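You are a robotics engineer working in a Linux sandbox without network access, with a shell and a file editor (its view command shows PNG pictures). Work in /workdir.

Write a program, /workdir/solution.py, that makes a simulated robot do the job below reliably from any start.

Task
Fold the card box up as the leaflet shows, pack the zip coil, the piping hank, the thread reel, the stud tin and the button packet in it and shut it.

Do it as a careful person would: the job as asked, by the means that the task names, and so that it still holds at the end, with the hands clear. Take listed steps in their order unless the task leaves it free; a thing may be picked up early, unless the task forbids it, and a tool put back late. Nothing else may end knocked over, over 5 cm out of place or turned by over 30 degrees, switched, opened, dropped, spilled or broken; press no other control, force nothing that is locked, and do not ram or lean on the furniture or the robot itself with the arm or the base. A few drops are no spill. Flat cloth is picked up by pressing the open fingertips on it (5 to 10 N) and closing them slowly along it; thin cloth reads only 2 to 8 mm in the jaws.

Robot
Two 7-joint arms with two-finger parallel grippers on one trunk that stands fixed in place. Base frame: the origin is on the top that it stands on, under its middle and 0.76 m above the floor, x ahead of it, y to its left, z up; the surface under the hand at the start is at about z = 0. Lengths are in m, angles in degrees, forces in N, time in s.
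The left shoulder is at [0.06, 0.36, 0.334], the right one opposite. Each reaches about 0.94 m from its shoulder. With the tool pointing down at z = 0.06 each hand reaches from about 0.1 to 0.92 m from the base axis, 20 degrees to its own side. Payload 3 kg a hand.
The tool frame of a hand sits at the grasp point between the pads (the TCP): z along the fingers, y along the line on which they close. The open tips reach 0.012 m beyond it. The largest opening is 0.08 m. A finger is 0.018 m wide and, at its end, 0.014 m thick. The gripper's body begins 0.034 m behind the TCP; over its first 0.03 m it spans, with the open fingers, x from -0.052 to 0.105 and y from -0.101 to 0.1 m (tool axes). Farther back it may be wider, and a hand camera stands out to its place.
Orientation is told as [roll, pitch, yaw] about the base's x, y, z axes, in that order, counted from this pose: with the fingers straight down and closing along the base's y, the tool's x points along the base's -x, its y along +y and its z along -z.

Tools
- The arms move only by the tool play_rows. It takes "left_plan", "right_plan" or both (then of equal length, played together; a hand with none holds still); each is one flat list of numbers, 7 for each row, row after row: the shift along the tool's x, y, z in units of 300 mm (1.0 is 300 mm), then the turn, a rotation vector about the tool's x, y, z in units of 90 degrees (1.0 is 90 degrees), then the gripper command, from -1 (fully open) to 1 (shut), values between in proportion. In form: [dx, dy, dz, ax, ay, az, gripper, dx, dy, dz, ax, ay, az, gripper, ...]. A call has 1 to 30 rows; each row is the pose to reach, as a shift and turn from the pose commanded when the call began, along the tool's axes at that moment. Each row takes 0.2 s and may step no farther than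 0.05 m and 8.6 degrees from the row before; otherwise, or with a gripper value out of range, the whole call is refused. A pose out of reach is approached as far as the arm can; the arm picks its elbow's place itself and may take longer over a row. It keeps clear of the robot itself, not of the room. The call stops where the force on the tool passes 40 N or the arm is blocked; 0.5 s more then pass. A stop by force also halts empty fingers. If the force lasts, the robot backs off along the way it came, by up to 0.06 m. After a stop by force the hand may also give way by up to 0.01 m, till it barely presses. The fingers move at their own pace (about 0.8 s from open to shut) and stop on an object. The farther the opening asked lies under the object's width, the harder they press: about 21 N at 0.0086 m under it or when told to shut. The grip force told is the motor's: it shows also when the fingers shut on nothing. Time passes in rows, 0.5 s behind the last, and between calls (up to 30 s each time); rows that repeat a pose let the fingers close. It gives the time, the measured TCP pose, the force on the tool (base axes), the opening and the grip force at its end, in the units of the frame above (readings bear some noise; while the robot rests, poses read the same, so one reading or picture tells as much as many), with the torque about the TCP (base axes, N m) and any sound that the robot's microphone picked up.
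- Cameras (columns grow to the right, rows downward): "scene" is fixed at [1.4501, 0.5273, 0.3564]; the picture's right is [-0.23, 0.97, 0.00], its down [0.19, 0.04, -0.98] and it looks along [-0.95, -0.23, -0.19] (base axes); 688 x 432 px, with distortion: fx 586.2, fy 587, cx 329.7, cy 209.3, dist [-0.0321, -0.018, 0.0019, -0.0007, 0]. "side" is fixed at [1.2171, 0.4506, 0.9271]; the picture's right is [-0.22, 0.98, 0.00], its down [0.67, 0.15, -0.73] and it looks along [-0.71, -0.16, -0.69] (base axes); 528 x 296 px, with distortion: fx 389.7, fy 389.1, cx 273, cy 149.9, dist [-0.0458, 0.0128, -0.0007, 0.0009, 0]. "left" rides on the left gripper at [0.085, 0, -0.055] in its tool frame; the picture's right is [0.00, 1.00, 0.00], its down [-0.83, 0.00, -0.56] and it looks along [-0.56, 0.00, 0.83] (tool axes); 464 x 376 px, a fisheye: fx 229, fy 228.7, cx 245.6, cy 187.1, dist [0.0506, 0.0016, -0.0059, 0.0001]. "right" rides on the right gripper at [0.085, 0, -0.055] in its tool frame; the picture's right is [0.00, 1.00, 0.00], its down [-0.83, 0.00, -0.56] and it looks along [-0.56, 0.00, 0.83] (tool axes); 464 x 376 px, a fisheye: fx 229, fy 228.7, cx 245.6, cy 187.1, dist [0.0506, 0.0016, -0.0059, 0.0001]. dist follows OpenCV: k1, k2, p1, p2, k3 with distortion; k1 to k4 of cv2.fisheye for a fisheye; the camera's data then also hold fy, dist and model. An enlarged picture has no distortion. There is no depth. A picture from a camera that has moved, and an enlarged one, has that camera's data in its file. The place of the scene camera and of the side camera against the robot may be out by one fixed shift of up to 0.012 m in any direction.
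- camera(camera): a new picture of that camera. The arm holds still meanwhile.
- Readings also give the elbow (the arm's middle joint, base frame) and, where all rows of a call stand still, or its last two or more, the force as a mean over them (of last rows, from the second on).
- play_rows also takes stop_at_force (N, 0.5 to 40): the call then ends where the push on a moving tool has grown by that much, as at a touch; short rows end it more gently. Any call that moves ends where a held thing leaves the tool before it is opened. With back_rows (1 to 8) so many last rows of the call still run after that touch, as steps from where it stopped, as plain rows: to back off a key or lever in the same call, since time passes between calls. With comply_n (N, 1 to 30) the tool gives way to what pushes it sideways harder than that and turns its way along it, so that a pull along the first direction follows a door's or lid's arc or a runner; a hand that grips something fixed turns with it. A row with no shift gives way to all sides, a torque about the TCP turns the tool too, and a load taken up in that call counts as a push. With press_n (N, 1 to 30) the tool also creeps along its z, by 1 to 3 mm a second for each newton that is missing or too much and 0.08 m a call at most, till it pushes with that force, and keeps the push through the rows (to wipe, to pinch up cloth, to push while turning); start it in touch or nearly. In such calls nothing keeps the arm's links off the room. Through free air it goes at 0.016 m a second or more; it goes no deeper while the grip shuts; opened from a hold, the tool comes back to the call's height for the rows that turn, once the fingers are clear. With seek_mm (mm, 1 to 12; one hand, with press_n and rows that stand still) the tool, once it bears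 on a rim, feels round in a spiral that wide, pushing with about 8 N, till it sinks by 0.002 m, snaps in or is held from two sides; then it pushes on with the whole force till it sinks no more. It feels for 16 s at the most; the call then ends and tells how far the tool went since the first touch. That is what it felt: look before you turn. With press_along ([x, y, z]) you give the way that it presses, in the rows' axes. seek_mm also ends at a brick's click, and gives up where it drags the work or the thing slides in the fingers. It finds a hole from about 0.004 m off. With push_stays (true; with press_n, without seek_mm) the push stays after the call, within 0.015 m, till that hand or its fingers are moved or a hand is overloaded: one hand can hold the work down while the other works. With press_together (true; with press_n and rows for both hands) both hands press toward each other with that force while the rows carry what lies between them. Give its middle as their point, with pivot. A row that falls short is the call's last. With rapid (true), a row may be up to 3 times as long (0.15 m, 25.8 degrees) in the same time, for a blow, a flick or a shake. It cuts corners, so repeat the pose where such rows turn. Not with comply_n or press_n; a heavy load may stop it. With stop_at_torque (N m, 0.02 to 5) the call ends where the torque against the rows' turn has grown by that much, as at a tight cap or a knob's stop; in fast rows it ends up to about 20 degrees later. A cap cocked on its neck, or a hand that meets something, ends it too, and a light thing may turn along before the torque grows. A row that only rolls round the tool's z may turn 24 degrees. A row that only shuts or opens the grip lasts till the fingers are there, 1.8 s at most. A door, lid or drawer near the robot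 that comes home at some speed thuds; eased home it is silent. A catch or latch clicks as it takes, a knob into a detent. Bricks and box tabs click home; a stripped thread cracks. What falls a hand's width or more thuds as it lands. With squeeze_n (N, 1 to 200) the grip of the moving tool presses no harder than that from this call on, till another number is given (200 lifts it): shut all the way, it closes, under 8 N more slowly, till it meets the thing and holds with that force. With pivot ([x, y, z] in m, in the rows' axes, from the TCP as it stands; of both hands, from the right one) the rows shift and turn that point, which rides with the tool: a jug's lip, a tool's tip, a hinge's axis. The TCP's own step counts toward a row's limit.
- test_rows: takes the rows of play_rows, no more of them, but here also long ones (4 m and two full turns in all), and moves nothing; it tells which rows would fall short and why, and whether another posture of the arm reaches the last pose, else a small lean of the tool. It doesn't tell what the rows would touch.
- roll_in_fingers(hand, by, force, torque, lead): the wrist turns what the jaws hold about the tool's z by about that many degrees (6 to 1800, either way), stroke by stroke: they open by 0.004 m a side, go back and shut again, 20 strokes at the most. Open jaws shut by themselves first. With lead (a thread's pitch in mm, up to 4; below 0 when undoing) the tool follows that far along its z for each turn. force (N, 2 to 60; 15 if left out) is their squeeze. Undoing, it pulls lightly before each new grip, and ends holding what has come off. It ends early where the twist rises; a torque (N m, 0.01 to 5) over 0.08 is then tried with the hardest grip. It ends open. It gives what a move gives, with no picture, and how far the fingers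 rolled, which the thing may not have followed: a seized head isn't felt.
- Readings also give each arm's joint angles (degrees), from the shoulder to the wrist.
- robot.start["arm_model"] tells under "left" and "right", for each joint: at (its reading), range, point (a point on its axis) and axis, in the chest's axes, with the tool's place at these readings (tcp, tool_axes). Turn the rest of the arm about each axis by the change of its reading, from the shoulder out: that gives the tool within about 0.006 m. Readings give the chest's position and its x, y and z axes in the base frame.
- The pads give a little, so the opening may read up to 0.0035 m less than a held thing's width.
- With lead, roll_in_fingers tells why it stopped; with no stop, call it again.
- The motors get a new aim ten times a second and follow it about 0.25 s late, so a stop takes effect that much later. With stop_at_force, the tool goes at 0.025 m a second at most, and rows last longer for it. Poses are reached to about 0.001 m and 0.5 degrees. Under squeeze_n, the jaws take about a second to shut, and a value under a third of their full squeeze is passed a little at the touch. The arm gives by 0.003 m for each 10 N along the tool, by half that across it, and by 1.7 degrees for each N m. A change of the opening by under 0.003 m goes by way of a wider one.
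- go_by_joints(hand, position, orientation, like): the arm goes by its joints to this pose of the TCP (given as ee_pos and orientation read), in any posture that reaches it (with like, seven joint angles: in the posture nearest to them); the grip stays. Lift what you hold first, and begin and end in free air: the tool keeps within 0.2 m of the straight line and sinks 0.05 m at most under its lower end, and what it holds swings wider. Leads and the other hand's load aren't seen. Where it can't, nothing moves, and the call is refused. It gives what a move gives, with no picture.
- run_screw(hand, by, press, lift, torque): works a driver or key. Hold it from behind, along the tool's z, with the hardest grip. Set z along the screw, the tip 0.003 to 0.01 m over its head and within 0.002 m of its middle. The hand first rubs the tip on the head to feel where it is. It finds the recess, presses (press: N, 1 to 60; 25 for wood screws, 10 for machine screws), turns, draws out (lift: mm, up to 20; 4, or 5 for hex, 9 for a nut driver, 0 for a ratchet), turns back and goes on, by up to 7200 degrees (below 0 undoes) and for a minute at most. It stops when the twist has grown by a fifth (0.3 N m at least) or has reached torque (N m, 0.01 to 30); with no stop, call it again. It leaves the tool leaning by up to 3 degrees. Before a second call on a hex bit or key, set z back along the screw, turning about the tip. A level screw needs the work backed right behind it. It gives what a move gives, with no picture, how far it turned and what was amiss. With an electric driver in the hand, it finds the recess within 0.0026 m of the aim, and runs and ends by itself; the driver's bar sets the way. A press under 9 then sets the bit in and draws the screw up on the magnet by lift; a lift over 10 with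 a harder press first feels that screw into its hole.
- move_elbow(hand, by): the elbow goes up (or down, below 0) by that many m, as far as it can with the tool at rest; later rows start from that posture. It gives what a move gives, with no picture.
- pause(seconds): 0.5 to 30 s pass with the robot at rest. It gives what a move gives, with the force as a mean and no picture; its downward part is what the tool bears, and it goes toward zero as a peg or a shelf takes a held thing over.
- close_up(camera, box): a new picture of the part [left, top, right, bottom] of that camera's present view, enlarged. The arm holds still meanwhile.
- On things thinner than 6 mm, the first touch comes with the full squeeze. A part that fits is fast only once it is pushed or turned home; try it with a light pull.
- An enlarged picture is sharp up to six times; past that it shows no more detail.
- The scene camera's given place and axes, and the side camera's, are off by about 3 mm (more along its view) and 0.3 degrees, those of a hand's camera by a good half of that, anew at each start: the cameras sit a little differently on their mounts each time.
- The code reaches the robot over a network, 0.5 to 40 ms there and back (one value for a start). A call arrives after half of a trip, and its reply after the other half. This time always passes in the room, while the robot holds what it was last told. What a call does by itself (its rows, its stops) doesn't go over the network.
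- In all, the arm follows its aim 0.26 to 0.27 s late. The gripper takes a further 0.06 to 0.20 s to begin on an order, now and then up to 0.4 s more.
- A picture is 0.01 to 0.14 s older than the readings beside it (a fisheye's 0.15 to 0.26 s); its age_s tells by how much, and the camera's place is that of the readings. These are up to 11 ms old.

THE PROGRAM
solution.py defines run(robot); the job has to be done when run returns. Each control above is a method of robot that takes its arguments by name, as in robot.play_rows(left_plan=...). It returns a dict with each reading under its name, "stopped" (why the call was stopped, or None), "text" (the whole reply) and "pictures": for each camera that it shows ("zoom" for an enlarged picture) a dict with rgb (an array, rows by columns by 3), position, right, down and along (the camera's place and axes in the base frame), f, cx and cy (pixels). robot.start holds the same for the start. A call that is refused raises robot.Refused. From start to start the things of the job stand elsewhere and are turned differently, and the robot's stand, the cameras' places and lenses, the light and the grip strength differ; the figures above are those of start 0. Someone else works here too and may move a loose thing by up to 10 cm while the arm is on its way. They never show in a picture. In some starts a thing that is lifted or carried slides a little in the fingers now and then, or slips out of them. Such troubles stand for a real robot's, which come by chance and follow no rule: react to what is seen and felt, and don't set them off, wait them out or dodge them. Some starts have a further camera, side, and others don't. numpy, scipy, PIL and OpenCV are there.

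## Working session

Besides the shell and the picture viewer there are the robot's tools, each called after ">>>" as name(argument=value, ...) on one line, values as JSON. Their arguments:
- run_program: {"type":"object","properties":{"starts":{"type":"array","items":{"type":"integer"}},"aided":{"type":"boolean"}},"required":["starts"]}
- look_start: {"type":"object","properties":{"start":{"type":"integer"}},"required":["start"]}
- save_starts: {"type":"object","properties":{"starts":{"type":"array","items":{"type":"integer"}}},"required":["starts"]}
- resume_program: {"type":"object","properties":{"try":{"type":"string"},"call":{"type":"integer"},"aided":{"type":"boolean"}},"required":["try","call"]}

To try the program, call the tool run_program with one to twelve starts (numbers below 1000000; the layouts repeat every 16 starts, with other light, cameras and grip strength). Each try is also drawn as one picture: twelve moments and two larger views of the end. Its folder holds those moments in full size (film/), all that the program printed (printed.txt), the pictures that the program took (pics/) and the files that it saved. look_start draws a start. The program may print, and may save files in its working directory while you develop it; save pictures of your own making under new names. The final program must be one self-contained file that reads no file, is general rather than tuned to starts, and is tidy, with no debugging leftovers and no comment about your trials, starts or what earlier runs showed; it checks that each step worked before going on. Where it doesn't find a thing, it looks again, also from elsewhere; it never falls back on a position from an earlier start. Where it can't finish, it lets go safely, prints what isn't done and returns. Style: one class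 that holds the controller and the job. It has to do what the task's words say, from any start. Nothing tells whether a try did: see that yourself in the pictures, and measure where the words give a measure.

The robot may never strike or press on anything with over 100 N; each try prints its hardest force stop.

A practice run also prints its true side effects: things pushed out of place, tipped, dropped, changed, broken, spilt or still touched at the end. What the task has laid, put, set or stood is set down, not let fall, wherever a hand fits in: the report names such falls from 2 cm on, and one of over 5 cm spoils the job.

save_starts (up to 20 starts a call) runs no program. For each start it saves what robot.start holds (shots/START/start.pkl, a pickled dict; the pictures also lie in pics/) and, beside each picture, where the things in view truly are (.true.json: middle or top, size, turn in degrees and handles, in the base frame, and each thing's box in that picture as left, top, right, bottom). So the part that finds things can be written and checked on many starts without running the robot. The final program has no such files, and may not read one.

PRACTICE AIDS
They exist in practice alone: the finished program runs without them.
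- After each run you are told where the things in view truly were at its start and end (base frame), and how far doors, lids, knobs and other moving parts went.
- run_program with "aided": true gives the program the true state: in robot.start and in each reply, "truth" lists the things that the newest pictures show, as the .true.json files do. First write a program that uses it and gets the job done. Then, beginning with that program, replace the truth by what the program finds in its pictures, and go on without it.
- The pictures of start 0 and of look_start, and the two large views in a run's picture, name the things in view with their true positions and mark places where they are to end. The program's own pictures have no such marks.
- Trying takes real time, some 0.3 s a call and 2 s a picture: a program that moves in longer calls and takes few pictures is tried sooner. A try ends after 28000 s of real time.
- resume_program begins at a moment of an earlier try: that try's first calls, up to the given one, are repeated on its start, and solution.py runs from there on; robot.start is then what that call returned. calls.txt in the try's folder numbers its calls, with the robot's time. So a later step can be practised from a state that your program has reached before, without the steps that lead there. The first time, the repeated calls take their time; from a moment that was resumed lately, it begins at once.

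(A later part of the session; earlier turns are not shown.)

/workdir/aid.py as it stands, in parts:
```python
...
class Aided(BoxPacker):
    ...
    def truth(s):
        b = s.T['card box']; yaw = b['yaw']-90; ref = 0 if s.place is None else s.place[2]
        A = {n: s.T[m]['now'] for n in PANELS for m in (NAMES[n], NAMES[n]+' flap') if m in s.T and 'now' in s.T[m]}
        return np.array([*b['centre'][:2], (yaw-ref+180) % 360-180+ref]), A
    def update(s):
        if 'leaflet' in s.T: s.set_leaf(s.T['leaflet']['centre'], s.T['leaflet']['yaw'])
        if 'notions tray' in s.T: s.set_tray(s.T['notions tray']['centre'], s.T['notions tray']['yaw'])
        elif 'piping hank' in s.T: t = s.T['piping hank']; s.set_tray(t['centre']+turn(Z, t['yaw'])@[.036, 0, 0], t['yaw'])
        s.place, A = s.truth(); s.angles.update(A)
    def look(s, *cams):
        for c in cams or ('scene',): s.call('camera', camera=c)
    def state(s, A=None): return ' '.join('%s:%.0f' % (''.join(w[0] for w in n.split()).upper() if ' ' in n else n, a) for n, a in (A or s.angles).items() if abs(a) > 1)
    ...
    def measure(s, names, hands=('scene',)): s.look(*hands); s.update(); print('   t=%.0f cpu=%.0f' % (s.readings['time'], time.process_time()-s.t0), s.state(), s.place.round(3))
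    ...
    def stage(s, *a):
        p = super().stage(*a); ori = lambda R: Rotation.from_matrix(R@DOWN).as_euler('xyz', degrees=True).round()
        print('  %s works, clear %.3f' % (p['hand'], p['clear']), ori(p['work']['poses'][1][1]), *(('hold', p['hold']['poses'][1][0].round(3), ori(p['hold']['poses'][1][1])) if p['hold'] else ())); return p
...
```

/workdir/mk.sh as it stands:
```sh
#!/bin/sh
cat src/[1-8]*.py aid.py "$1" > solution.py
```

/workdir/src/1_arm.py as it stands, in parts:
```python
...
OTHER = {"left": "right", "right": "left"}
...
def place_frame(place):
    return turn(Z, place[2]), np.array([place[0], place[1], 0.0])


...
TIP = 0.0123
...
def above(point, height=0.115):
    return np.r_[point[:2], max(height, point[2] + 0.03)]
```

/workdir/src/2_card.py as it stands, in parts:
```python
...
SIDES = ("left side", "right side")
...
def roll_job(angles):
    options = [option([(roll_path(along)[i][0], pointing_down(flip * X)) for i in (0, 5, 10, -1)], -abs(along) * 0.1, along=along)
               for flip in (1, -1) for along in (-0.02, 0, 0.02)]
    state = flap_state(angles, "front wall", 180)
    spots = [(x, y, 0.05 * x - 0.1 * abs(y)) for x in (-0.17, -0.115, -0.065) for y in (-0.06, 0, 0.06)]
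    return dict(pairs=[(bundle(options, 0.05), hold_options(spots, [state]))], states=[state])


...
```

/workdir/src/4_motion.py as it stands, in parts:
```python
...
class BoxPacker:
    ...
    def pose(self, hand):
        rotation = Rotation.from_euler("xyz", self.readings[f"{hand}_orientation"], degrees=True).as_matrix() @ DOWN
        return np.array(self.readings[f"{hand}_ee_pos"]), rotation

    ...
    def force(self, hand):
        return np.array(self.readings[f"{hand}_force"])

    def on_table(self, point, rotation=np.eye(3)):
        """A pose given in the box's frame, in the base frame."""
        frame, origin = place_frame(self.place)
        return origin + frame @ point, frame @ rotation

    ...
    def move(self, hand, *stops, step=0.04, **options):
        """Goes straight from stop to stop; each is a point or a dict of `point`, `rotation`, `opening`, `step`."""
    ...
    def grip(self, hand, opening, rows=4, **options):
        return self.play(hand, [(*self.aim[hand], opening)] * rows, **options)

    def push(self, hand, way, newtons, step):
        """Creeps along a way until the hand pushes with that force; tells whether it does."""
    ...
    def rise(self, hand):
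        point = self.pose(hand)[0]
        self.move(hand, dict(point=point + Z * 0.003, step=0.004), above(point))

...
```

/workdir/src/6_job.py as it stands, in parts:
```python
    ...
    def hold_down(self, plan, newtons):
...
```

>>> run_program(starts=[4,11,2], aided=true)

```text
start 4: the program ran to its end; ended at 344 s after 223 calls; force stops 6, the hardest at 45 N; side effects: kit box left back ear is still touched; picture: runs/049_start4/film.png
truly, at the start (base frame, m): card box middle [0.279, 0.179, 0.002], turned 112.0 degrees; zip coil middle [0.6, 0.366, 0.017], turned -175.0 degrees; card box inside top [0.278, 0.178, 0.003], turned 112.0 degrees; piping hank middle [0.607, 0.276, 0.016], turned -175.0 degrees; thread reel middle [0.527, 0.32, 0.018], turned -175.0 degrees; stud tin middle [0.538, 0.211, 0.015], turned -175.0 degrees; button packet middle [0.615, 0.182, 0.016], turned -175.0 degrees; card box right front ear middle [0.335, 0.34, 0.002], turned to -0.0 degrees (shut 90.0, open 0.0); card box inner wall middle [0.439, 0.245, 0.002], turned to -0.0 degrees (shut 90.0, open 0.0); card box wall top middle [0.412, 0.233, 0.002], turned to -0.0 degrees (shut 90.0, open 0.0); card box front wall middle [0.384, 0.222, 0.002], turned to -0.0 degrees (shut 90.0, open 0.0); card box right side middle [0.231, 0.297, 0.002], turned to 0.0 degrees (shut 90.0, open 0.0); leaflet middle [0.391, -0.145, 0.133], turned 172.0 degrees; card box left front ear middle [0.432, 0.103, 0.002], turned to -0.0 degrees (shut 90.0, open 0.0); notions tray middle [0.571, 0.274, 0.006], turned -175.0 degrees; iron heat dial middle [0.92, -0.035, 0.087], turned to 0.0 degrees (shut 0.0, open 270.0)
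truly, at the end (base frame, m): card box middle [0.288, 0.217, 0.002], turned 26.0 degrees; zip coil middle [0.6, 0.366, 0.017], turned -175.0 degrees; card box inside top [0.288, 0.219, 0.003], turned 26.0 degrees; piping hank middle [0.607, 0.276, 0.016], turned -175.0 degrees; thread reel middle [0.527, 0.32, 0.018], turned -175.0 degrees; stud tin middle [0.538, 0.211, 0.015], turned -175.0 degrees; button packet middle [0.615, 0.182, 0.016], turned -175.0 degrees; card box inner wall middle [0.335, 0.121, 0.071], turned to 40.1 degrees (shut 90.0, open 0.0); card box wall top middle [0.342, 0.109, 0.046], turned to 33.0 degrees (shut 90.0, open 0.0); card box front wall middle [0.334, 0.124, 0.022], turned to 50.5 degrees (shut 90.0, open 0.0); card box right front ear middle [0.394, 0.172, 0.031], turned to 82.9 degrees (shut 90.0, open 0.0); card box right back ear middle [0.351, 0.366, 0.026], turned to -38.8 degrees (shut 90.0, open 0.0); card box left front ear middle [0.26, 0.106, 0.03], turned to 83.2 degrees (shut 90.0, open 0.0); card box right side middle [0.382, 0.263, 0.028], turned to 84.7 degrees (shut 90.0, open 0.0); card box back wall middle [0.239, 0.319, 0.002], turned to -0.0 degrees (shut 90.0, open 0.0); card box right lid wing middle [0.295, 0.471, 0.002], turned to 0.9 degrees (shut 90.0, open 0.0)
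truly, parts that move: card box right front ear turns from 90 (shut) to 0 (open) degrees: -0 at the start, -73.2 to 141.8 on the way, 82.9 at the end; card box inner wall turns from 90 (shut) to 0 (open) degrees: -0 at the start, -0 to 71.5 on the way, 40.1 at the end; card box wall top turns from 90 (shut) to 0 (open) degrees: -0 at the start, -0 to 59.3 on the way, 33 at the end; card box front wall turns from 90 (shut) to 0 (open) degrees: -0 at the start, -0 to 92.4 on the way, 50.5 at the end; card box right side turns from 90 (shut) to 0 (open) degrees: 0 at the start, 0 to 160.6 on the way, 84.7 at the end; card box left front ear turns from 90 (shut) to 0 (open) degrees: -0 at the start, -61.2 to 147 on the way, 83.2 at the end; iron heat dial turns from 0 (shut) to 270 (open) degrees: 0 at the start, 0 to 0 on the way, 0 at the end; card box right back ear turns from 90 (shut) to 0 (open) degrees: 0 at the start, -76.5 to 0.3 on the way, -38.8 at the end
s it found no way there; nothing moved
REFUSED go_by_joints it found no way there; nothing moved
REFUSED go_by_joints it found no way there; nothing moved
REFUSED go_by_joints it found no way there; nothing moved
REFUSED go_by_joints it found no way there; nothing moved
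REFUSED go_by_joints it found no way there; nothing moved
REFUSED go_by_joints it found no way there; nothing moved
REFUSED go_by_joints it found no way there; nothing moved
REFUSED go_by_joints it found no way there; nothing moved
REFUSED go_by_joints it found no way there; nothing moved
  right works, clear 0.009 [ 15.   0. 180.] hold [-0.077  0.052  0.018] [-0. 20. 45.]
   crack 0.3
   t=278 cpu=20 WT:1 IW:1 LS:84 LFE:76 LBE:-35 RS:82 RFE:74 RBE:-34 [  0.288   0.21  -65.   ]
   peak F [ 2.6 -1.4  0.5] H [-4.3 -2.  25.2] w 0.0002 FW:91 WT:24 IW:8 LS:84 LFE:93 LBE:-35 RS:82 RFE:93 RBE:-34
   t=292 cpu=21 FW:44 WT:13 IW:1 LS:84 LFE:79 LBE:-35 RS:82 RFE:78 RBE:-34 [  0.289   0.21  -65.   ]
roll
  right works, clear 0.011 [  0.   0. -90.] hold [-0.17   0.06   0.018] [ 0. 35. 45.]
over F [ 15.4 -10.8  31.4] w 46.0 u 74.4 tipz 57.3 A 92 B 43 C 49 S 84 82
STOP stopped in row 2 (right hand): the force on the tool passed its limit at 44
low F [ 1.1 -0.6  3.8] w 46.2 u 73.4 tipz 57.8 A 91 B 51 C 42 S 84 82
STOP stopped in row 9 (right hand): the force on the tool passed its limit at 45
touch F [ 1.7 -1.7  3.8] w 34.2 u 68.9 tipz 54.9 A 91 B 54 C 44 S 84 82
STOP stopped in row 11 (right hand): the force on the tool passed its limit at 4
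w19 F [ 3.  -1.1  6.8] w 24.9 u 70.9 tipz 55.5 A 91 B 56 C 46 S 84 82
STOP stopped in row 11 (right hand): the force on the tool passed its limit at 4
w14 F [ 1.1 -0.8  5.7] w 32.2 u 71.2 tipz 54.7 A 91 B 54 C 48 S 84 82
STOP stopped in row 11 (right hand): the force on the tool passed its limit at 4
w9 F [ 1.6 -0.1  5.2] w 27.1 u 72.3 tipz 55.0 A 91 B 56 C 50 S 84 82
full F [ 3.8 -1.7  7.3] w 10.8 u 72.7 tipz 55.1 A 91 B 59 C 67 S 84 82
wait F [ 2.8 -1.2  7.1] w 10.5 u 72.8 tipz 55.1 A 91 B 59 C 68 S 84 82
press10 F [ 3.  -2.6 11.3] w 10.4 u 72.8 tipz 55.1 A 91 B 59 C 68 S 84 82
press20 F [ 5.1 -6.  18.6] w 10.4 u 72.7 tipz 55.1 A 91 B 59 C 68 S 84 82
press30 F [ 7.6 -9.3 29.5] w 10.2 u 72.6 tipz 54.7 A 91 B 59 C 72 S 84 82
eased F [ 1.  -0.7  7.3] w 15.0 u 71.7 tipz 55.1 A 89 B 53 C 63 S 84 82
press F [ 4.2 -8.8 34.2] w 15.1 u 70.6 tipz 54.3 A 91 B 54 C 64 S 84 82
   t=344 cpu=21 FW:50 WT:33 IW:40 LS:84 LFE:83 LBE:-35 RS:85 RFE:83 RBE:-39 [  0.288   0.217 -64.   ]

start 11: the program crashed; ended at 269 s after 141 calls; force stops 1, the hardest at 42 N; side effects: none; picture: runs/049_start11/film.png
truly, at the start (base frame, m): card box middle [0.243, 0.34, 0.002], turned 90.0 degrees; zip coil middle [0.742, 0.274, 0.017], turned 152.0 degrees; card box inside top [0.241, 0.34, 0.003], turned 90.0 degrees; piping hank middle [0.7, 0.195, 0.016], turned 152.0 degrees; thread reel middle [0.656, 0.275, 0.018], turned 152.0 degrees; stud tin middle [0.606, 0.177, 0.015], turned 152.0 degrees; button packet middle [0.655, 0.111, 0.016], turned 152.0 degrees; card box right front ear middle [0.355, 0.468, 0.002], turned to -0.0 degrees (shut 90.0, open 0.0); card box right side middle [0.243, 0.468, 0.002], turned to 0.0 degrees (shut 90.0, open 0.0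); card box front wall middle [0.356, 0.34, 0.002], turned to -0.0 degrees (shut 90.0, open 0.0); card box wall top middle [0.386, 0.34, 0.002], turned to -0.0 degrees (shut 90.0, open 0.0); card box inner wall middle [0.415, 0.34, 0.002], turned to -0.0 degrees (shut 90.0, open 0.0); leaflet middle [0.277, 0.01, 0.133], turned 180.0 degrees; card box right back ear middle [0.13, 0.468, 0.002], turned to 0.0 degrees (shut 90.0, open 0.0); card box left front ear middle [0.355, 0.212, 0.002], turned to -0.0 degrees (shut 90.0, open 0.0); card box back wall middle [0.129, 0.34, 0.002], turned to -0.0 degrees (shut 90.0, open 0.0)
truly, at the end (base frame, m): card box middle [0.392, 0.357, 0.002], turned 107.0 degrees; zip coil middle [0.742, 0.274, 0.017], turned 152.0 degrees; card box inside top [0.39, 0.356, 0.003], turned 107.0 degrees; piping hank middle [0.7, 0.195, 0.016], turned 152.0 degrees; thread reel middle [0.656, 0.275, 0.018], turned 152.0 degrees; stud tin middle [0.606, 0.177, 0.015], turned 152.0 degrees; button packet middle [0.655, 0.111, 0.016], turned 152.0 degrees; card box inner wall middle [0.532, 0.399, 0.062], turned to 0.9 degrees (shut 90.0, open 0.0); card box wall top middle [0.516, 0.394, 0.039], turned to 11.5 degrees (shut 90.0, open 0.0); card box back wall middle [0.284, 0.324, 0.002], turned to 0.0 degrees (shut 90.0, open 0.0); card box front wall middle [0.494, 0.387, 0.019], turned to 40.8 degrees (shut 90.0, open 0.0); card box left front ear middle [0.5, 0.309, 0.032], turned to 78.1 degrees (shut 90.0, open 0.0); card box right side middle [0.362, 0.457, 0.028], turned to 82.7 degrees (shut 90.0, open 0.0); card box left side middle [0.422, 0.256, 0.028], turned to 82.6 degrees (shut 90.0, open 0.0); card box right front ear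 middle [0.456, 0.456, 0.031], turned to 78.1 degrees (shut 90.0, open 0.0); card box right back ear middle [0.255, 0.444, 0.025], turned to -38.8 degrees (shut 90.0, open 0.0)
truly, parts that move: card box right front ear turns from 90 (shut) to 0 (open) degrees: -0 at the start, -74.1 to 149.2 on the way, 78.1 at the end; card box right side turns from 90 (shut) to 0 (open) degrees: 0 at the start, 0 to 161.3 on the way, 82.7 at the end; card box front wall turns from 90 (shut) to 0 (open) degrees: -0 at the start, -0 to 90.7 on the way, 40.8 at the end; card box wall top turns from 90 (shut) to 0 (open) degrees: -0 at the start, -0 to 23.4 on the way, 11.5 at the end; card box inner wall turns from 90 (shut) to 0 (open) degrees: -0 at the start, -1.3 to 14.6 on the way, 0.9 at the end; card box right back ear turns from 90 (shut) to 0 (open) degrees: 0 at the start, -74.7 to 0.1 on the way, -38.8 at the end; card box left front ear turns from 90 (shut) to 0 (open) degrees: -0 at the start, -73.5 to 149.3 on the way, 78.1 at the end; card box back wall turns from 90 (shut) to 0 (open) degrees: -0 at the start, -3.1 to 0.8 on the way, 0 at the end
moved
REFUSED go_by_joints it found no way there; nothing moved
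REFUSED go_by_joints it found no way there; nothing moved
REFUSED go_by_joints it found no way there; nothing moved
REFUSED go_by_joints it found no way there; nothing moved
REFUSED go_by_joints it found no way there; nothing moved
  left works, clear 0.018 [ -4.  -3. 142.] hold [-0.22  -0.07   0.015] [  0.   0. 120.]
   pinch 0.0028 [3.7 0.8 0.4]
   peak F [-0.7  0.  -2.5] H [1.5 1.1 9.9] w 0.0028 BW:-3 LS:84 LFE:149 LBE:-39 RS:91 RFE:-39 RBE:-39
   peak F [ 1.9 -0.2 -0.5] H [-0.6 -1.4 10.5] w 0.0028 BW:-3 LS:91 LFE:82 LBE:-39 RS:91 RFE:-39 RBE:-39
   t=192 cpu=14 LS:91 LFE:77 LBE:-39 RS:91 RFE:-39 RBE:-39 [ 0.391  0.354 17.   ]
right front ear
  left works, clear 0.018 [-4.  3. 39.] hold [-0.17  -0.07   0.015] [  0.   0. 120.]
   pinch 0.0025 [1.8 3.5 1. ]
   peak F [ 0.2 -2.8 -2.8] H [ 0.8 -1.  11.5] w 0.0025 BW:-3 LS:91 LFE:77 LBE:-39 RS:83 RFE:149 RBE:-39
   peak F [ 0.3  0.7 -0.8] H [-0.3  0.4 11.1] w 0.0025 LS:91 LFE:77 LBE:-39 RS:91 RFE:82 RBE:-39
   t=223 cpu=15 LS:91 LFE:77 LBE:-39 RS:91 RFE:77 RBE:-39 [ 0.391  0.354 17.   ]
front
  left works, clear 0.018 [  8.   0. 180.] hold [-0.058 -0.     0.015] [  0.   0. 135.]
   crack 6.2
   t=254 cpu=18 WT:5 IW:-1 LS:90 LFE:77 LBE:-39 RS:89 RFE:77 RBE:-39 [ 0.392  0.357 17.   ]
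   peak F [ 0.9 -1.   1.9] H [-4.2 -2.1 23.8] w 0.0 FW:91 WT:23 IW:8 LS:83 LFE:92 LBE:-39 RS:83 RFE:92 RBE:-39
   t=269 cpu=18 FW:41 WT:12 LS:83 LFE:78 LBE:-38 RS:83 RFE:78 RBE:-39 [ 0.392  0.357 17.   ]
roll
Traceback (most recent call last):
  File "solution.py", line 1083, in run
    try: b.locate_box(); print(b.state()); job(b)
                                           ~~~^^^
  File "solution.py", line 1114, in job
    if b.angles['inner wall'] < 80: print('roll'); roll(b)
                                                   ~~~~^^^
  File "solution.py", line 1086, in roll
    plan = b.stage(lambda: roll_job(b.angles))
  File "solution.py", line 1078, in stage
    p = super().stage(*a); ori = lambda R: Rotation.from_matrix(R@DOWN).as_euler('xyz', degrees=True).round()
  File "solution.py", line 912, in stage
    raise RuntimeError("no place was found at which both hands reach the box")
RuntimeError: no place was found at which both hands reach the box

start 2: the program ran to its end; ended at 315 s after 181 calls; force stops 1, the hardest at 41 N; side effects: none; picture: runs/049_start2/film.png
truly, at the start (base frame, m): card box middle [0.235, 0.299, 0.002], turned 91.0 degrees; zip coil middle [0.607, 0.293, 0.017], turned -179.0 degrees; card box inside top [0.233, 0.299, 0.003], turned 91.0 degrees; piping hank middle [0.609, 0.203, 0.016], turned -179.0 degrees; thread reel middle [0.532, 0.252, 0.018], turned -179.0 degrees; stud tin middle [0.536, 0.142, 0.015], turned -179.0 degrees; button packet middle [0.611, 0.108, 0.016], turned -179.0 degrees; card box right front ear middle [0.345, 0.429, 0.002], turned to -0.0 degrees (shut 90.0, open 0.0); notions tray middle [0.573, 0.203, 0.006], turned -179.0 degrees; card box inner wall middle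 [0.407, 0.302, 0.002], turned to -0.0 degrees (shut 90.0, open 0.0); card box wall top middle [0.378, 0.302, 0.002], turned to -0.0 degrees (shut 90.0, open 0.0); iron heat dial middle [0.92, -0.035, 0.087], turned to 0.0 degrees (shut 0.0, open 270.0); card box front wall middle [0.348, 0.301, 0.002], turned to -0.0 degrees (shut 90.0, open 0.0); leaflet middle [0.289, -0.112, 0.133], turned 171.0 degrees; card box right side middle [0.232, 0.427, 0.002], turned to -0.0 degrees (shut 90.0, open 0.0); iron middle [0.92, -0.02, 0.084], turned -90.0 degrees
truly, at the end (base frame, m): card box middle [0.386, 0.394, 0.002], turned 126.0 degrees; zip coil middle [0.607, 0.293, 0.017], turned -179.0 degrees; card box inside top [0.384, 0.393, 0.003], turned 126.0 degrees; piping hank middle [0.609, 0.203, 0.016], turned -179.0 degrees; thread reel middle [0.532, 0.252, 0.018], turned -179.0 degrees; stud tin middle [0.536, 0.142, 0.015], turned -179.0 degrees; button packet middle [0.611, 0.108, 0.016], turned -179.0 degrees; card box inner wall middle [0.463, 0.45, 0.059], turned to 71.2 degrees (shut 90.0, open 0.0); card box wall top middle [0.483, 0.465, 0.047], turned to 36.1 degrees (shut 90.0, open 0.0); card box front wall middle [0.469, 0.455, 0.022], turned to 51.4 degrees (shut 90.0, open 0.0); card box left front ear middle [0.498, 0.385, 0.029], turned to 86.0 degrees (shut 90.0, open 0.0); card box right front ear middle [0.412, 0.505, 0.03], turned to 84.3 degrees (shut 90.0, open 0.0); card box back wall middle [0.294, 0.327, 0.002], turned to 0.0 degrees (shut 90.0, open 0.0); card box right back ear middle [0.229, 0.423, 0.027], turned to -24.8 degrees (shut 90.0, open 0.0); card box left side middle [0.446, 0.311, 0.028], turned to 88.3 degrees (shut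 90.0, open 0.0); card box left back ear middle [0.369, 0.235, 0.028], turned to -34.3 degrees (shut 90.0, open 0.0)
truly, parts that move: card box right front ear turns from 90 (shut) to 0 (open) degrees: -0 at the start, -50.3 to 150.2 on the way, 84.3 at the end; card box inner wall turns from 90 (shut) to 0 (open) degrees: -0 at the start, -1.4 to 121.1 on the way, 71.2 at the end; card box wall top turns from 90 (shut) to 0 (open) degrees: -0 at the start, -0 to 70.3 on the way, 36.1 at the end; iron heat dial turns from 0 (shut) to 270 (open) degrees: 0 at the start, 0 to 0 on the way, 0 at the end; card box front wall turns from 90 (shut) to 0 (open) degrees: -0 at the start, -0.7 to 91.1 on the way, 51.4 at the end; card box right side turns from 90 (shut) to 0 (open) degrees: -0 at the start, -0 to 152.1 on the way, 80.4 at the end; card box right back ear turns from 90 (shut) to 0 (open) degrees: 0 at the start, -51.1 to 0 on the way, -24.8 at the end; card box back wall turns from 90 (shut) to 0 (open) degrees: -0 at the start, -1 to 5.1 on the way, 0 at the end
lear 0.018 [-5. 16. 22.] hold [-0.115 -0.07   0.015] [  0.   0. 120.]
   pinch 0.0025 [ 0.5  0.9 -0.2]
   peak F [ 2.6  1.5 -0.5] H [-2.3 -2.4 14.1] w 0.0025 LS:90 LFE:78 LBE:-34 RS:86 RFE:150 RBE:-25
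   peak F [0.5 1.  0.9] H [-2.7 -0.5 13.6] w 0.0025 LS:90 LFE:78 LBE:-34 RS:92 RFE:82 RBE:-25
   t=202 cpu=14 LS:90 LFE:78 LBE:-34 RS:87 RFE:77 RBE:-25 [ 0.377  0.386 36.   ]
front
REFUSED go_by_joints it found no way there; nothing moved
REFUSED go_by_joints it found no way there; nothing moved
REFUSED go_by_joints it found no way there; nothing moved
REFUSED go_by_joints it found no way there; nothing moved
REFUSED go_by_joints it found no way there; nothing moved
REFUSED go_by_joints it found no way there; nothing moved
  left works, clear 0.018 [  0.   0. 180.] hold [-0.035  0.003  0.018] [  0. -20.  45.]
   crack 6.0
   t=243 cpu=18 WT:6 IW:-1 LS:90 LFE:78 LBE:-34 RS:87 RFE:77 RBE:-25 [ 0.378  0.389 36.   ]
   peak F [2.6 0.5 0.2] H [-3.8 -2.5 25.9] w 0.0001 FW:91 WT:28 IW:8 LS:82 LFE:96 LBE:-34 RS:80 RFE:94 RBE:-25
   t=259 cpu=19 FW:44 WT:14 IW:1 LS:82 LFE:79 LBE:-34 RS:80 RFE:77 RBE:-25 [ 0.379  0.388 36.   ]
roll
  left works, clear 0.018 [  0.   0. -90.] hold [-0.111 -0.     0.018] [  0. -20.   0.]
over F [-0.6 -0.8  3.4] w 47.8 u 73.0 tipz 45.6 A 91 B 50 C 65 S 82 80
low F [ 0.8 -0.4  2.4] w 36.5 u 71.1 tipz 16.3 A 90 B 56 C 90 S 82 80
STOP stopped in row 3 (left hand): the held thing left the tool; the commanded p
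touch F [-1.8  2.   3.2] w 26.8 u 76.6 tipz 15.6 A 89 B 54 C 103 S 82 80
STOP stopped in row 2 (left hand): the held thing left the tool; the commanded p
w19 F [-0.6 -0.9  0.7] w 20.3 u 77.8 tipz 15.6 A 90 B 52 C 113 S 82 80
w14 F [ 2.  -0.3  2.3] w 12.6 u 81.5 tipz 15.5 A 90 B 53 C 121 S 82 80
STOP stopped in row 1 (left hand): the held thing left the tool; the commanded p
w9 F [0.1 0.2 0.4] w 24.3 u 82.8 tipz 15.5 A 89 B 49 C 114 S 82 80
full F [ 0.1 -0.7 -0.3] w 8.9 u 82.7 tipz 15.1 A 90 B 58 C 121 S 82 80
wait F [-0.1 -0.5  0. ] w 8.9 u 82.7 tipz 15.1 A 90 B 59 C 121 S 82 80
press10 F [-2.4  1.3  8.6] w 8.9 u 82.9 tipz 15.1 A 90 B 59 C 120 S 82 80
press20 F [-5.5  2.9 19.4] w 8.9 u 83.2 tipz 15.1 A 90 B 60 C 120 S 82 80
press30 F [-9.   4.1 30.7] w 8.9 u 83.4 tipz 15.0 A 90 B 60 C 119 S 82 80
eased F [-0.  -0.4  1. ] w 15.2 u 83.4 tipz 14.9 A 90 B 53 C 118 S 82 80
press F [-6.8  0.5 30.4] w 13.5 u 84.7 tipz 11.4 A 90 B 70 C 104 S 82 80
   t=315 cpu=19 FW:51 WT:36 IW:71 LS:88 LFE:86 LBE:-34 RS:80 RFE:84 RBE:-25 [ 0.386  0.394 36.   ]
```

```bash
cd /workdir; for s in 4 11 2; do echo == $s; grep -v "peak\|pinch" runs/049_start$s/printed.txt | cut -c1-130 | uniq -c | head -28; done
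```

```text
== 4
      1    at [ 0.279  0.179 22.   ]
      1 
      1 left side
      1   right works, clear 0.006 [ 0.  0. 90.] hold [0.055 0.066 0.018] [ 0. 35. 45.]
      1    crack 14.3
      1    t=22 cpu=1 LS:8 [ 0.28  0.18 22.  ]
      1    t=45 cpu=1 LS:89 LFE:-31 LBE:-34 [ 0.28  0.18 23.  ]
      1 right side
      1   slide [ 0.28  0.18 23.  ] -> [  0.285   0.205 -60.   ] room -0.000 cpu=4
      1    at [  0.284   0.206 -60.   ]
      1   left works, clear 0.014 [  8.   0. -90.] hold [ 0.055 -0.062  0.018] [  0. -20.  90.]
      1    crack 10.2
      1    t=94 cpu=5 LS:89 LFE:-31 LBE:-34 RS:10 [  0.284   0.206 -60.   ]
      1    t=117 cpu=5 LS:89 LFE:-31 LBE:-34 RS:90 RFE:-37 RBE:-76 [  0.284   0.207 -60.   ]
      1 left front ear
      1   right works, clear 0.014 [ -4.  11. 148.] hold [-0.17   0.07   0.018] [ 0. 35. 60.]
      1    t=147 cpu=6 LS:90 LFE:76 LBE:-34 RS:90 RFE:-37 RBE:-39 [  0.284   0.206 -61.   ]
      1 right front ear
      1   right works, clear 0.007 [   4.   11. -142.] hold [-0.17   0.07   0.018] [ 0. 35. 60.]
      1 STOP stopped in row 1 (left hand): the force on the tool passed its limit at 40 
      1    t=179 cpu=7 LS:90 LFE:76 LBE:-34 RS:90 RFE:74 RBE:-39 [  0.282   0.211 -65.   ]
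      1 front
      1   slide [  0.282   0.211 -65.   ] -> [ 0.345  0.385 66.   ] room -0.001 cpu=15
     36 REFUSED go_by_joints it found no way there; nothing moved
      1   right works, clear 0.009 [ 15.   0. 180.] hold [-0.077  0.052  0.018] [-0. 20. 45.]
      1    crack 0.3
      1    t=278 cpu=20 WT:1 IW:1 LS:84 LFE:76 LBE:-35 RS:82 RFE:74 RBE:-34 [  0.288   0.21  -65.   ]
      1    t=292 cpu=21 FW:44 WT:13 IW:1 LS:84 LFE:79 LBE:-35 RS:82 RFE:78 RBE:-34 [  0.289   0.21  -65.   ]
== 11
      1    at [0.243 0.34  0.   ]
      1 
      1 left side
      1   slide [0.243 0.34  0.   ] -> [  0.36   0.34 -36.  ] room 0.023 cpu=5
      1    at [  0.36    0.339 -36.   ]
      1   right works, clear 0.018 [ 0.  0. 90.] hold [-0.     0.066  0.018] [ 0. 35. 45.]
      1    crack 14.5
      1    t=48 cpu=6 LS:7 [  0.364   0.341 -36.   ]
      1    t=72 cpu=6 LS:91 LFE:-38 LBE:-39 [  0.363   0.342 -36.   ]
      1 right side
      1   left works, clear 0.018 [  0.   0. -90.] hold [ 0.    -0.062  0.018] [  0. -20.  90.]
      1    crack 13.8
      1    t=97 cpu=7 LS:91 LFE:-38 LBE:-39 RS:10 [  0.364   0.343 -36.   ]
      1 STOP stopped in row 1 (left hand): the force on the tool passed its limit at 42 
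      1    t=120 cpu=7 LS:91 LFE:-38 LBE:-39 RS:91 RFE:-39 RBE:-39 [  0.363   0.343 -36.   ]
      1 left front ear
      1   slide [  0.363   0.343 -36.   ] -> [ 0.39   0.355 18.   ] room 0.019 cpu=11
      1    at [ 0.389  0.355 18.   ]
      6 REFUSED go_by_joints it found no way there; nothing moved
      1   left works, clear 0.018 [ -4.  -3. 142.] hold [-0.22  -0.07   0.015] [  0.   0. 120.]
      1    t=192 cpu=14 LS:91 LFE:77 LBE:-39 RS:91 RFE:-39 RBE:-39 [ 0.391  0.354 17.   ]
      1 right front ear
      1   left works, clear 0.018 [-4.  3. 39.] hold [-0.17  -0.07   0.015] [  0.   0. 120.]
      1    t=223 cpu=15 LS:91 LFE:77 LBE:-39 RS:91 RFE:77 RBE:-39 [ 0.391  0.354 17.   ]
      1 front
      1   left works, clear 0.018 [  8.   0. 180.] hold [-0.058 -0.     0.015] [  0.   0. 135.]
      1    crack 6.2
      1    t=254 cpu=18 WT:5 IW:-1 LS:90 LFE:77 LBE:-39 RS:89 RFE:77 RBE:-39 [ 0.392  0.357 17.   ]
== 2
      1    at [0.235 0.299 1.   ]
      1 
      1 left side
      1   right works, clear 0.018 [ 0.  0. 90.] hold [0.055 0.066 0.018] [ 0. 35. 45.]
      1    crack 13.7
      1    t=23 cpu=1 LS:8 [0.235 0.3   1.   ]
      1    t=46 cpu=1 LS:90 LFE:-31 LBE:-35 [0.236 0.301 1.   ]
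      1 right side
      1   slide [0.236 0.301 1.   ] -> [  0.285   0.37  -12.   ] room 0.013 cpu=5
      1    at [  0.286   0.37  -12.   ]
      1   left works, clear 0.018 [ -8.   0. -90.] hold [ 0.055 -0.062  0.018] [  0. -20.  90.]
      1    crack 10.9
      1    t=90 cpu=6 LS:90 LFE:-31 LBE:-34 RS:11 [  0.287   0.371 -12.   ]
      1 STOP stopped in row 30 (left hand): the force on the tool passed its limit at 41
      1    t=113 cpu=6 LS:90 LFE:-31 LBE:-34 RS:86 RFE:-23 RBE:-25 [  0.291   0.369 -12.   ]
      1 left front ear
      1   right works, clear 0.005 [  4.   3. -31.] hold [0.117 0.066 0.018] [  0. -20. -60.]
      1 !! right hand out of reach, approached as far as the arm can: row 2 (row 2: the arm would meet the other arm; short by 0.003 m and
      1 !! left hand out of reach, approached as far as the arm can: row 3 (row 3: the arm would meet the other arm; short by 0.03 m and 0
      1    t=143 cpu=7 LS:89 LFE:78 LBE:-34 RS:86 RFE:-23 RBE:-25 [  0.291   0.37  -12.   ]
      1 right front ear
      1   slide [  0.291   0.37  -12.   ] -> [ 0.375  0.385 36.   ] room 0.007 cpu=10
      1    at [ 0.376  0.385 36.   ]
      1   left works, clear 0.018 [-5. 16. 22.] hold [-0.115 -0.07   0.015] [  0.   0. 120.]
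      1    t=202 cpu=14 LS:90 LFE:78 LBE:-34 RS:87 RFE:77 RBE:-25 [ 0.377  0.386 36.   ]
      1 front
      6 REFUSED go_by_joints it found no way there; nothing moved
      1   left works, clear 0.018 [  0.   0. 180.] hold [-0.035  0.003  0.018] [  0. -20.  45.]
```

```bash
cd /workdir; export OMP_NUM_THREADS=1 OPENBLAS_NUM_THREADS=1; cat > e.py <<'EOF'
def roll(b):
    plan = b.stage(lambda: roll_job(b.angles))
    hand, along, rotation = plan["hand"], plan["work"]["along"], b.on_table(*plan["work"]["poses"][0])[1]
    b.hold_down(plan, 22)
    def P(x, z, w): return dict(point=b.on_table(np.array([x + w / 2, along * 1000, z]) / 1000 + Z * TIP)[0], opening=w / 1000)
    def pk(tag):
        b.look(hand); F = place_frame(b.place)[0].T; p = F @ (b.pose(hand)[0] - place_frame(b.place)[1]); A = {**b.angles, **b.truth()[1]}
        print(tag, 'F', (F@b.force(hand)).round(1), 'w %.1f' % (1000*b.readings[hand+'_grip_width']), 'u %.1f tipz %.1f' % (p[0]*1000, (p[2]-TIP)*1000), 'A %.0f B %.0f C %.0f' % (A['front wall'], A['wall top'], A['inner wall']), 'E %.0f %.0f' % (A['left front ear'], A['right front ear']), 'du %.1f' % (1000*(F[0, :2]@(b.truth()[0][:2]-b.place[:2]))))
    rising = [P(101 + r * np.cos(a), 1.5 + r * np.sin(a), 48) for r, a in zip((96, 96, 96, 97, 98, 100), np.radians([18, 30, 45, 60, 75, 88]))]
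    over = [P(101 - d * np.sin(a), 56 + d * np.cos(a), 48) for d, a in zip((47, 49, 52, 55), np.radians([18, 36, 54, 72]))]
    b.move(hand, dict(rising[0], point=above(rising[0]["point"]), rotation=rotation), rising[0], step=0.025, squeeze_n=200)
    b.move(hand, *rising[1:], step=0.012)
    b.move(hand, *over, step=0.005); pk('over')
    b.move(hand, P(51, 58, 48), P(57, 43, 48), step=0.004); pk('level')
    b.move(hand, P(58.5, 30, 50), P(58.5, 13, 50), step=0.004); pk('low')
    for w, z in ((36, 13), (28, 14), (20, 15), (14, 16), (0, 16)):
        b.move(hand, P(83.5 - w / 2, z, w), P(83.5 - w / 2, z, w), P(83.5 - w / 2, z, w), step=0.002); pk('w%d' % w)
    b.grip(hand, 0, 4, squeeze_n=12); pk('soft')
    for n in (20, 34):
        b.push(hand, -Z, n, 0.001); pk('press%d' % n)
    b.grip(hand, 0, 4, squeeze_n=7); pk('softer')
    b.push(hand, -Z, 34, 0.001); pk('press')
    b.grip(hand, 0.03, 3, squeeze_n=200); pk('open')
    b.push(hand, -Z, 34, 0.001); pk('press')
    b.rise(hand); b.rise(OTHER[hand]); b.measure(['inner wall'], ['scene', hand])
def job(b):
    b.look('right', 'left'); b.update(); print(b.state())
    for n in SIDES + ('left front ear', 'right front ear'): b.angles[n] = b.angles[n] or 82
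    roll(b)
EOF
./mk.sh e.py
```

```text
(no output)
```

>>> resume_program(try="runs/047_start4", call=115, aided=true)

```text
start 4: the program ran to its end; ended at 315 s after 64 calls; force stops 1, the hardest at 43 N; side effects: none; picture: runs/050_start4/film.png
truly, at the start (base frame, m): card box middle [0.279, 0.179, 0.002], turned 112.0 degrees; zip coil middle [0.6, 0.366, 0.017], turned -175.0 degrees; card box inside top [0.278, 0.178, 0.003], turned 112.0 degrees; piping hank middle [0.607, 0.276, 0.016], turned -175.0 degrees; thread reel middle [0.527, 0.32, 0.018], turned -175.0 degrees; stud tin middle [0.538, 0.211, 0.015], turned -175.0 degrees; button packet middle [0.615, 0.182, 0.016], turned -175.0 degrees; card box right front ear middle [0.335, 0.34, 0.002], turned to -0.0 degrees (shut 90.0, open 0.0); card box inner wall middle [0.439, 0.245, 0.002], turned to -0.0 degrees (shut 90.0, open 0.0); card box wall top middle [0.412, 0.233, 0.002], turned to -0.0 degrees (shut 90.0, open 0.0); card box front wall middle [0.384, 0.222, 0.002], turned to -0.0 degrees (shut 90.0, open 0.0); card box right side middle [0.231, 0.297, 0.002], turned to 0.0 degrees (shut 90.0, open 0.0); leaflet middle [0.391, -0.145, 0.133], turned 172.0 degrees; card box left front ear middle [0.432, 0.103, 0.002], turned to -0.0 degrees (shut 90.0, open 0.0); notions tray middle [0.571, 0.274, 0.006], turned -175.0 degrees; iron heat dial middle [0.92, -0.035, 0.087], turned to 0.0 degrees (shut 0.0, open 270.0)
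truly, at the end (base frame, m): card box middle [0.334, 0.308, 0.002], turned -6.0 degrees; zip coil middle [0.6, 0.366, 0.017], turned -175.0 degrees; card box inside top [0.335, 0.31, 0.003], turned -6.0 degrees; piping hank middle [0.607, 0.276, 0.016], turned -175.0 degrees; thread reel middle [0.527, 0.32, 0.018], turned -175.0 degrees; stud tin middle [0.538, 0.211, 0.015], turned -175.0 degrees; button packet middle [0.615, 0.182, 0.016], turned -175.0 degrees; card box inner wall middle [0.325, 0.217, 0.055], turned to 64.2 degrees (shut 90.0, open 0.0); card box wall top middle [0.323, 0.19, 0.047], turned to 53.4 degrees (shut 90.0, open 0.0); card box front wall middle [0.324, 0.206, 0.023], turned to 51.8 degrees (shut 90.0, open 0.0); card box right back ear middle [0.464, 0.403, 0.028], turned to -37.0 degrees (shut 90.0, open 0.0); card box left front ear middle [0.254, 0.231, 0.029], turned to 86.6 degrees (shut 90.0, open 0.0); card box right front ear middle [0.398, 0.217, 0.028], turned to 86.7 degrees (shut 90.0, open 0.0); card box back wall middle [0.345, 0.421, 0.002], turned to 0.0 degrees (shut 90.0, open 0.0); card box right side middle [0.436, 0.298, 0.028], turned to 89.2 degrees (shut 90.0, open 0.0); card box left side middle [0.233, 0.318, 0.028], turned to 89.1 degrees (shut 90.0, open 0.0)
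truly, parts that move: card box right front ear turns from 90 (shut) to 0 (open) degrees: -0 at the start, -72.6 to 147.7 on the way, 86.7 at the end; card box inner wall turns from 90 (shut) to 0 (open) degrees: -0 at the start, -0.6 to 109.4 on the way, 64.2 at the end; card box wall top turns from 90 (shut) to 0 (open) degrees: -0 at the start, -0 to 96.8 on the way, 53.4 at the end; card box front wall turns from 90 (shut) to 0 (open) degrees: -0 at the start, -0 to 90.7 on the way, 51.8 at the end; card box right side turns from 90 (shut) to 0 (open) degrees: 0 at the start, 0 to 160.5 on the way, 89.2 at the end; card box left front ear turns from 90 (shut) to 0 (open) degrees: -0 at the start, -61.4 to 147.5 on the way, 86.6 at the end; iron heat dial turns from 0 (shut) to 270 (open) degrees: 0 at the start, 0 to 0 on the way, 0 at the end; card box right back ear turns from 90 (shut) to 0 (open) degrees: 0 at the start, -76.3 to 0.5 on the way, -37 at the end
   at [  0.283   0.209 -61.   ]
FW:44 WT:14 IW:1 LFE:78 RS:83 RFE:79 RBE:-39
FW:44 WT:14 IW:1 LFE:78 RS:83 RFE:79 RBE:-39
  slide [  0.283   0.209 -61.   ] -> [  0.33   0.31 -96.  ] room 0.011 cpu=3
   at [  0.333   0.309 -96.   ]
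  right works, clear 0.014 [ 0.  0. 90.] hold [-0.111  0.06   0.018] [  0. -20.   0.]
over F [ 3.7 -0.8  1.8] w 48.1 u 72.0 tipz 73.9 A 91 B 60 C 12 E 94 94 du 0.0
level F [-6.9 -0.1  6.6] w 49.5 u 76.8 tipz 48.4 A 84 B 87 C 22 E 89 89 du 0.0
low F [-2.2 -0.1  4.1] w 50.3 u 82.1 tipz 15.2 A 89 B 97 C 54 E 90 90 du 0.0
w36 F [-3.2  0.7  0.8] w 36.9 u 82.5 tipz 14.1 A 89 B 97 C 63 E 90 90 du 0.0
w28 F [-10.4   2.2  -1.6] w 29.4 u 80.7 tipz 15.5 A 89 B 96 C 64 E 90 90 du 1.0
w20 F [-11.7   3.1   1.3] w 22.2 u 79.1 tipz 16.9 A 89 B 92 C 69 E 90 90 du 1.9
w14 F [-3.1  2.6  1.1] w 17.6 u 81.3 tipz 18.1 A 89 B 80 C 88 E 90 90 du 2.0
w0 F [0.1 1.9 1.4] w 11.5 u 83.5 tipz 17.0 A 90 B 69 C 106 E 90 90 du 2.0
soft F [ 2.3 -0.2  0.7] w 10.8 u 83.8 tipz 16.2 A 90 B 69 C 108 E 90 90 du 1.0
press20 F [10.6 -3.1 20.1] w 10.2 u 83.7 tipz 11.7 A 90 B 69 C 109 E 90 90 du 0.9
press34 F [14.8 -4.4 32.7] w 10.3 u 83.0 tipz 11.2 A 90 B 69 C 109 E 90 90 du -0.1
softer F [15.7 -4.3 31.3] w 10.6 u 82.5 tipz 11.1 A 90 B 69 C 109 E 90 90 du -0.1
press F [15.7 -4.3 31.3] w 10.6 u 82.5 tipz 11.1 A 90 B 69 C 109 E 90 90 du -0.1
open F [ 0.6 -0.3  0. ] w 30.2 u 83.0 tipz 11.5 A 90 B 70 C 109 E 90 90 du -0.1
STOP stopped in row 4 (right hand): the force on the tool passed its limit at 43
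press F [11.1 -3.2 32.1] w 30.2 u 79.0 tipz 11.3 A 90 B 69 C 109 E 90 90 du -0.1
   t=315 cpu=4 FW:52 WT:53 IW:64 LS:89 LFE:87 LBE:-54 RS:89 RFE:87 RBE:-37 [  0.334   0.308 -96.   ]
```

```bash
cd /workdir; export OMP_NUM_THREADS=1 OPENBLAS_NUM_THREADS=1; python3 - <<'EOF'
s=open('e.py').read()
s=s.replace('''    b.grip(hand, 0, 4, squeeze_n=12); pk('soft')
''','''    for k in range(4):
        if b.readings[hand+'_grip_width'] < .0093: break
        b.move(hand, P(83.5, 17+k, 0), step=.001); b.grip(hand, 0, 8); pk('lift')
    b.grip(hand, 0, 4, squeeze_n=12); pk('soft')
''').replace("for n in SIDES + ('left front ear', 'right front ear'): b.angles[n] = b.angles[n] or 82","for n in SIDES + ('left front ear', 'right front ear'): b.angles[n] = b.angles[n] if b.angles[n] > 20 else 82")
s=s.replace("b.move(hand, *over, step=0.005); pk('over')","b.move(hand, *over, step=0.005)").replace("; pk('level')","")
open('e.py','w').write(s)
EOF
./mk.sh e.py
```

```text
(no output)
```

>>> resume_program(try="runs/047_start4", call=115, aided=true)

```text
start 4: the program ran to its end; ended at 324 s after 70 calls; force stops 0; side effects: none; picture: runs/051_start4/film.png
truly, at the start (base frame, m): card box middle [0.279, 0.179, 0.002], turned 112.0 degrees; zip coil middle [0.6, 0.366, 0.017], turned -175.0 degrees; card box inside top [0.278, 0.178, 0.003], turned 112.0 degrees; piping hank middle [0.607, 0.276, 0.016], turned -175.0 degrees; thread reel middle [0.527, 0.32, 0.018], turned -175.0 degrees; stud tin middle [0.538, 0.211, 0.015], turned -175.0 degrees; button packet middle [0.615, 0.182, 0.016], turned -175.0 degrees; card box right front ear middle [0.335, 0.34, 0.002], turned to -0.0 degrees (shut 90.0, open 0.0); card box inner wall middle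 [0.439, 0.245, 0.002], turned to -0.0 degrees (shut 90.0, open 0.0); card box wall top middle [0.412, 0.233, 0.002], turned to -0.0 degrees (shut 90.0, open 0.0); card box front wall middle [0.384, 0.222, 0.002], turned to -0.0 degrees (shut 90.0, open 0.0); card box right side middle [0.231, 0.297, 0.002], turned to 0.0 degrees (shut 90.0, open 0.0); leaflet middle [0.391, -0.145, 0.133], turned 172.0 degrees; card box left front ear middle [0.432, 0.103, 0.002], turned to -0.0 degrees (shut 90.0, open 0.0); notions tray middle [0.571, 0.274, 0.006], turned -175.0 degrees; iron heat dial middle [0.92, -0.035, 0.087], turned to 0.0 degrees (shut 0.0, open 270.0)
truly, at the end (base frame, m): card box middle [0.335, 0.31, 0.002], turned -6.0 degrees; zip coil middle [0.6, 0.366, 0.017], turned -175.0 degrees; card box inside top [0.335, 0.312, 0.003], turned -6.0 degrees; piping hank middle [0.607, 0.276, 0.016], turned -175.0 degrees; thread reel middle [0.527, 0.32, 0.018], turned -175.0 degrees; stud tin middle [0.538, 0.211, 0.015], turned -175.0 degrees; button packet middle [0.615, 0.182, 0.016], turned -175.0 degrees; card box wall top middle [0.326, 0.227, 0.055], turned to 89.2 degrees (shut 90.0, open 0.0); card box inner wall middle [0.326, 0.231, 0.029], turned to 90.0 degrees (shut 90.0, open 0.0); card box front wall middle [0.326, 0.224, 0.028], turned to 89.5 degrees (shut 90.0, open 0.0); card box right back ear middle [0.465, 0.403, 0.028], turned to -37.6 degrees (shut 90.0, open 0.0); card box left front ear middle [0.254, 0.234, 0.028], turned to 89.6 degrees (shut 90.0, open 0.0); card box right front ear middle [0.398, 0.219, 0.028], turned to 89.6 degrees (shut 90.0, open 0.0); card box back wall middle [0.346, 0.423, 0.002], turned to -0.0 degrees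 (shut 90.0, open 0.0); card box right side middle [0.436, 0.299, 0.028], turned to 89.2 degrees (shut 90.0, open 0.0); card box left side middle [0.234, 0.32, 0.028], turned to 89.9 degrees (shut 90.0, open 0.0)
truly, parts that move: card box right front ear turns from 90 (shut) to 0 (open) degrees: -0 at the start, -0 to 91.8 on the way, 89.6 at the end; card box inner wall turns from 90 (shut) to 0 (open) degrees: -0 at the start, -0 to 109.1 on the way, 90 at the end; card box wall top turns from 90 (shut) to 0 (open) degrees: -0 at the start, -0 to 96.8 on the way, 89.2 at the end; card box front wall turns from 90 (shut) to 0 (open) degrees: -0 at the start, -0 to 90.6 on the way, 89.5 at the end; card box right side turns from 90 (shut) to 0 (open) degrees: 0 at the start, 0 to 90 on the way, 89.2 at the end; card box left front ear turns from 90 (shut) to 0 (open) degrees: -0 at the start, -0 to 92.9 on the way, 89.6 at the end; iron heat dial turns from 0 (shut) to 270 (open) degrees: 0 at the start, 0 to 0 on the way, 0 at the end; card box right back ear turns from 90 (shut) to 0 (open) degrees: -38.7 at the start, -39.4 to -37.6 on the way, -37.6 at the end
   at [  0.283   0.209 -61.   ]
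FW:44 WT:14 IW:1 LFE:78 RS:83 RFE:79 RBE:-39
FW:44 WT:14 IW:1 LFE:78 RS:83 RFE:79 RBE:-39
  slide [  0.283   0.209 -61.   ] -> [  0.33   0.31 -96.  ] room 0.011 cpu=4
   at [  0.333   0.31  -96.   ]
  right works, clear 0.015 [ 0.  0. 90.] hold [-0.111  0.06   0.018] [  0. -20.   0.]
low F [-1.5 -0.3  3.1] w 50.3 u 82.6 tipz 15.5 A 89 B 97 C 54 E 90 90 du -0.1
w36 F [-4.5 -0.2  0.9] w 36.8 u 81.9 tipz 14.8 A 89 B 97 C 62 E 90 90 du -0.1
w28 F [-9.6  3.3 -1.3] w 29.2 u 80.2 tipz 15.4 A 89 B 96 C 64 E 90 90 du 0.8
w20 F [-10.9   3.1  -0.1] w 22.4 u 79.8 tipz 16.8 A 89 B 92 C 70 E 90 90 du 2.8
w14 F [-1.6  0.9  2.4] w 17.5 u 81.6 tipz 18.0 A 89 B 80 C 88 E 90 90 du 1.8
w0 F [6.5 1.7 4.7] w 9.3 u 84.2 tipz 16.7 A 90 B 71 C 109 E 90 90 du 0.9
lift F [1.5 1.6 0.7] w 9.3 u 83.9 tipz 16.7 A 90 B 71 C 109 E 90 90 du 0.9
lift F [ 2.1 -1.1  0.6] w 9.3 u 83.8 tipz 17.6 A 90 B 71 C 109 E 90 90 du 0.9
lift F [ 2.4 -0.2 -1.4] w 9.3 u 83.6 tipz 18.3 A 90 B 71 C 109 E 90 90 du 0.9
lift F [-2.4 -0.1 -1.6] w 9.3 u 83.5 tipz 19.1 A 90 B 71 C 109 E 90 90 du 0.8
soft F [-0.5  0.  -1.1] w 9.0 u 83.4 tipz 19.4 A 90 B 71 C 109 E 90 90 du 0.8
!! heard: click, click
press20 F [ 9.1 -2.9 16.3] w 9.3 u 83.5 tipz 12.7 A 90 B 80 C 100 E 90 90 du -0.2
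press34 F [14.9 -3.8 33.6] w 9.3 u 83.2 tipz 10.1 A 90 B 82 C 98 E 90 90 du -0.2
softer F [14.7 -3.7 32. ] w 9.9 u 82.6 tipz 9.4 A 90 B 88 C 91 E 90 90 du -0.2
press F [14.7 -3.7 32. ] w 9.9 u 82.6 tipz 9.4 A 90 B 88 C 91 E 90 90 du -0.2
open F [ 0.3 -0.2 -0.1] w 30.6 u 83.0 tipz 9.7 A 90 B 89 C 90 E 90 90 du -0.2
press F [14.7 -5.2 34.8] w 30.6 u 81.2 tipz 9.5 A 91 B 89 C 90 E 91 90 du -0.2
   t=324 cpu=5 FW:90 WT:89 IW:90 LS:90 LFE:90 LBE:-54 RS:89 RFE:90 RBE:-38 [  0.335   0.31  -96.   ]
```

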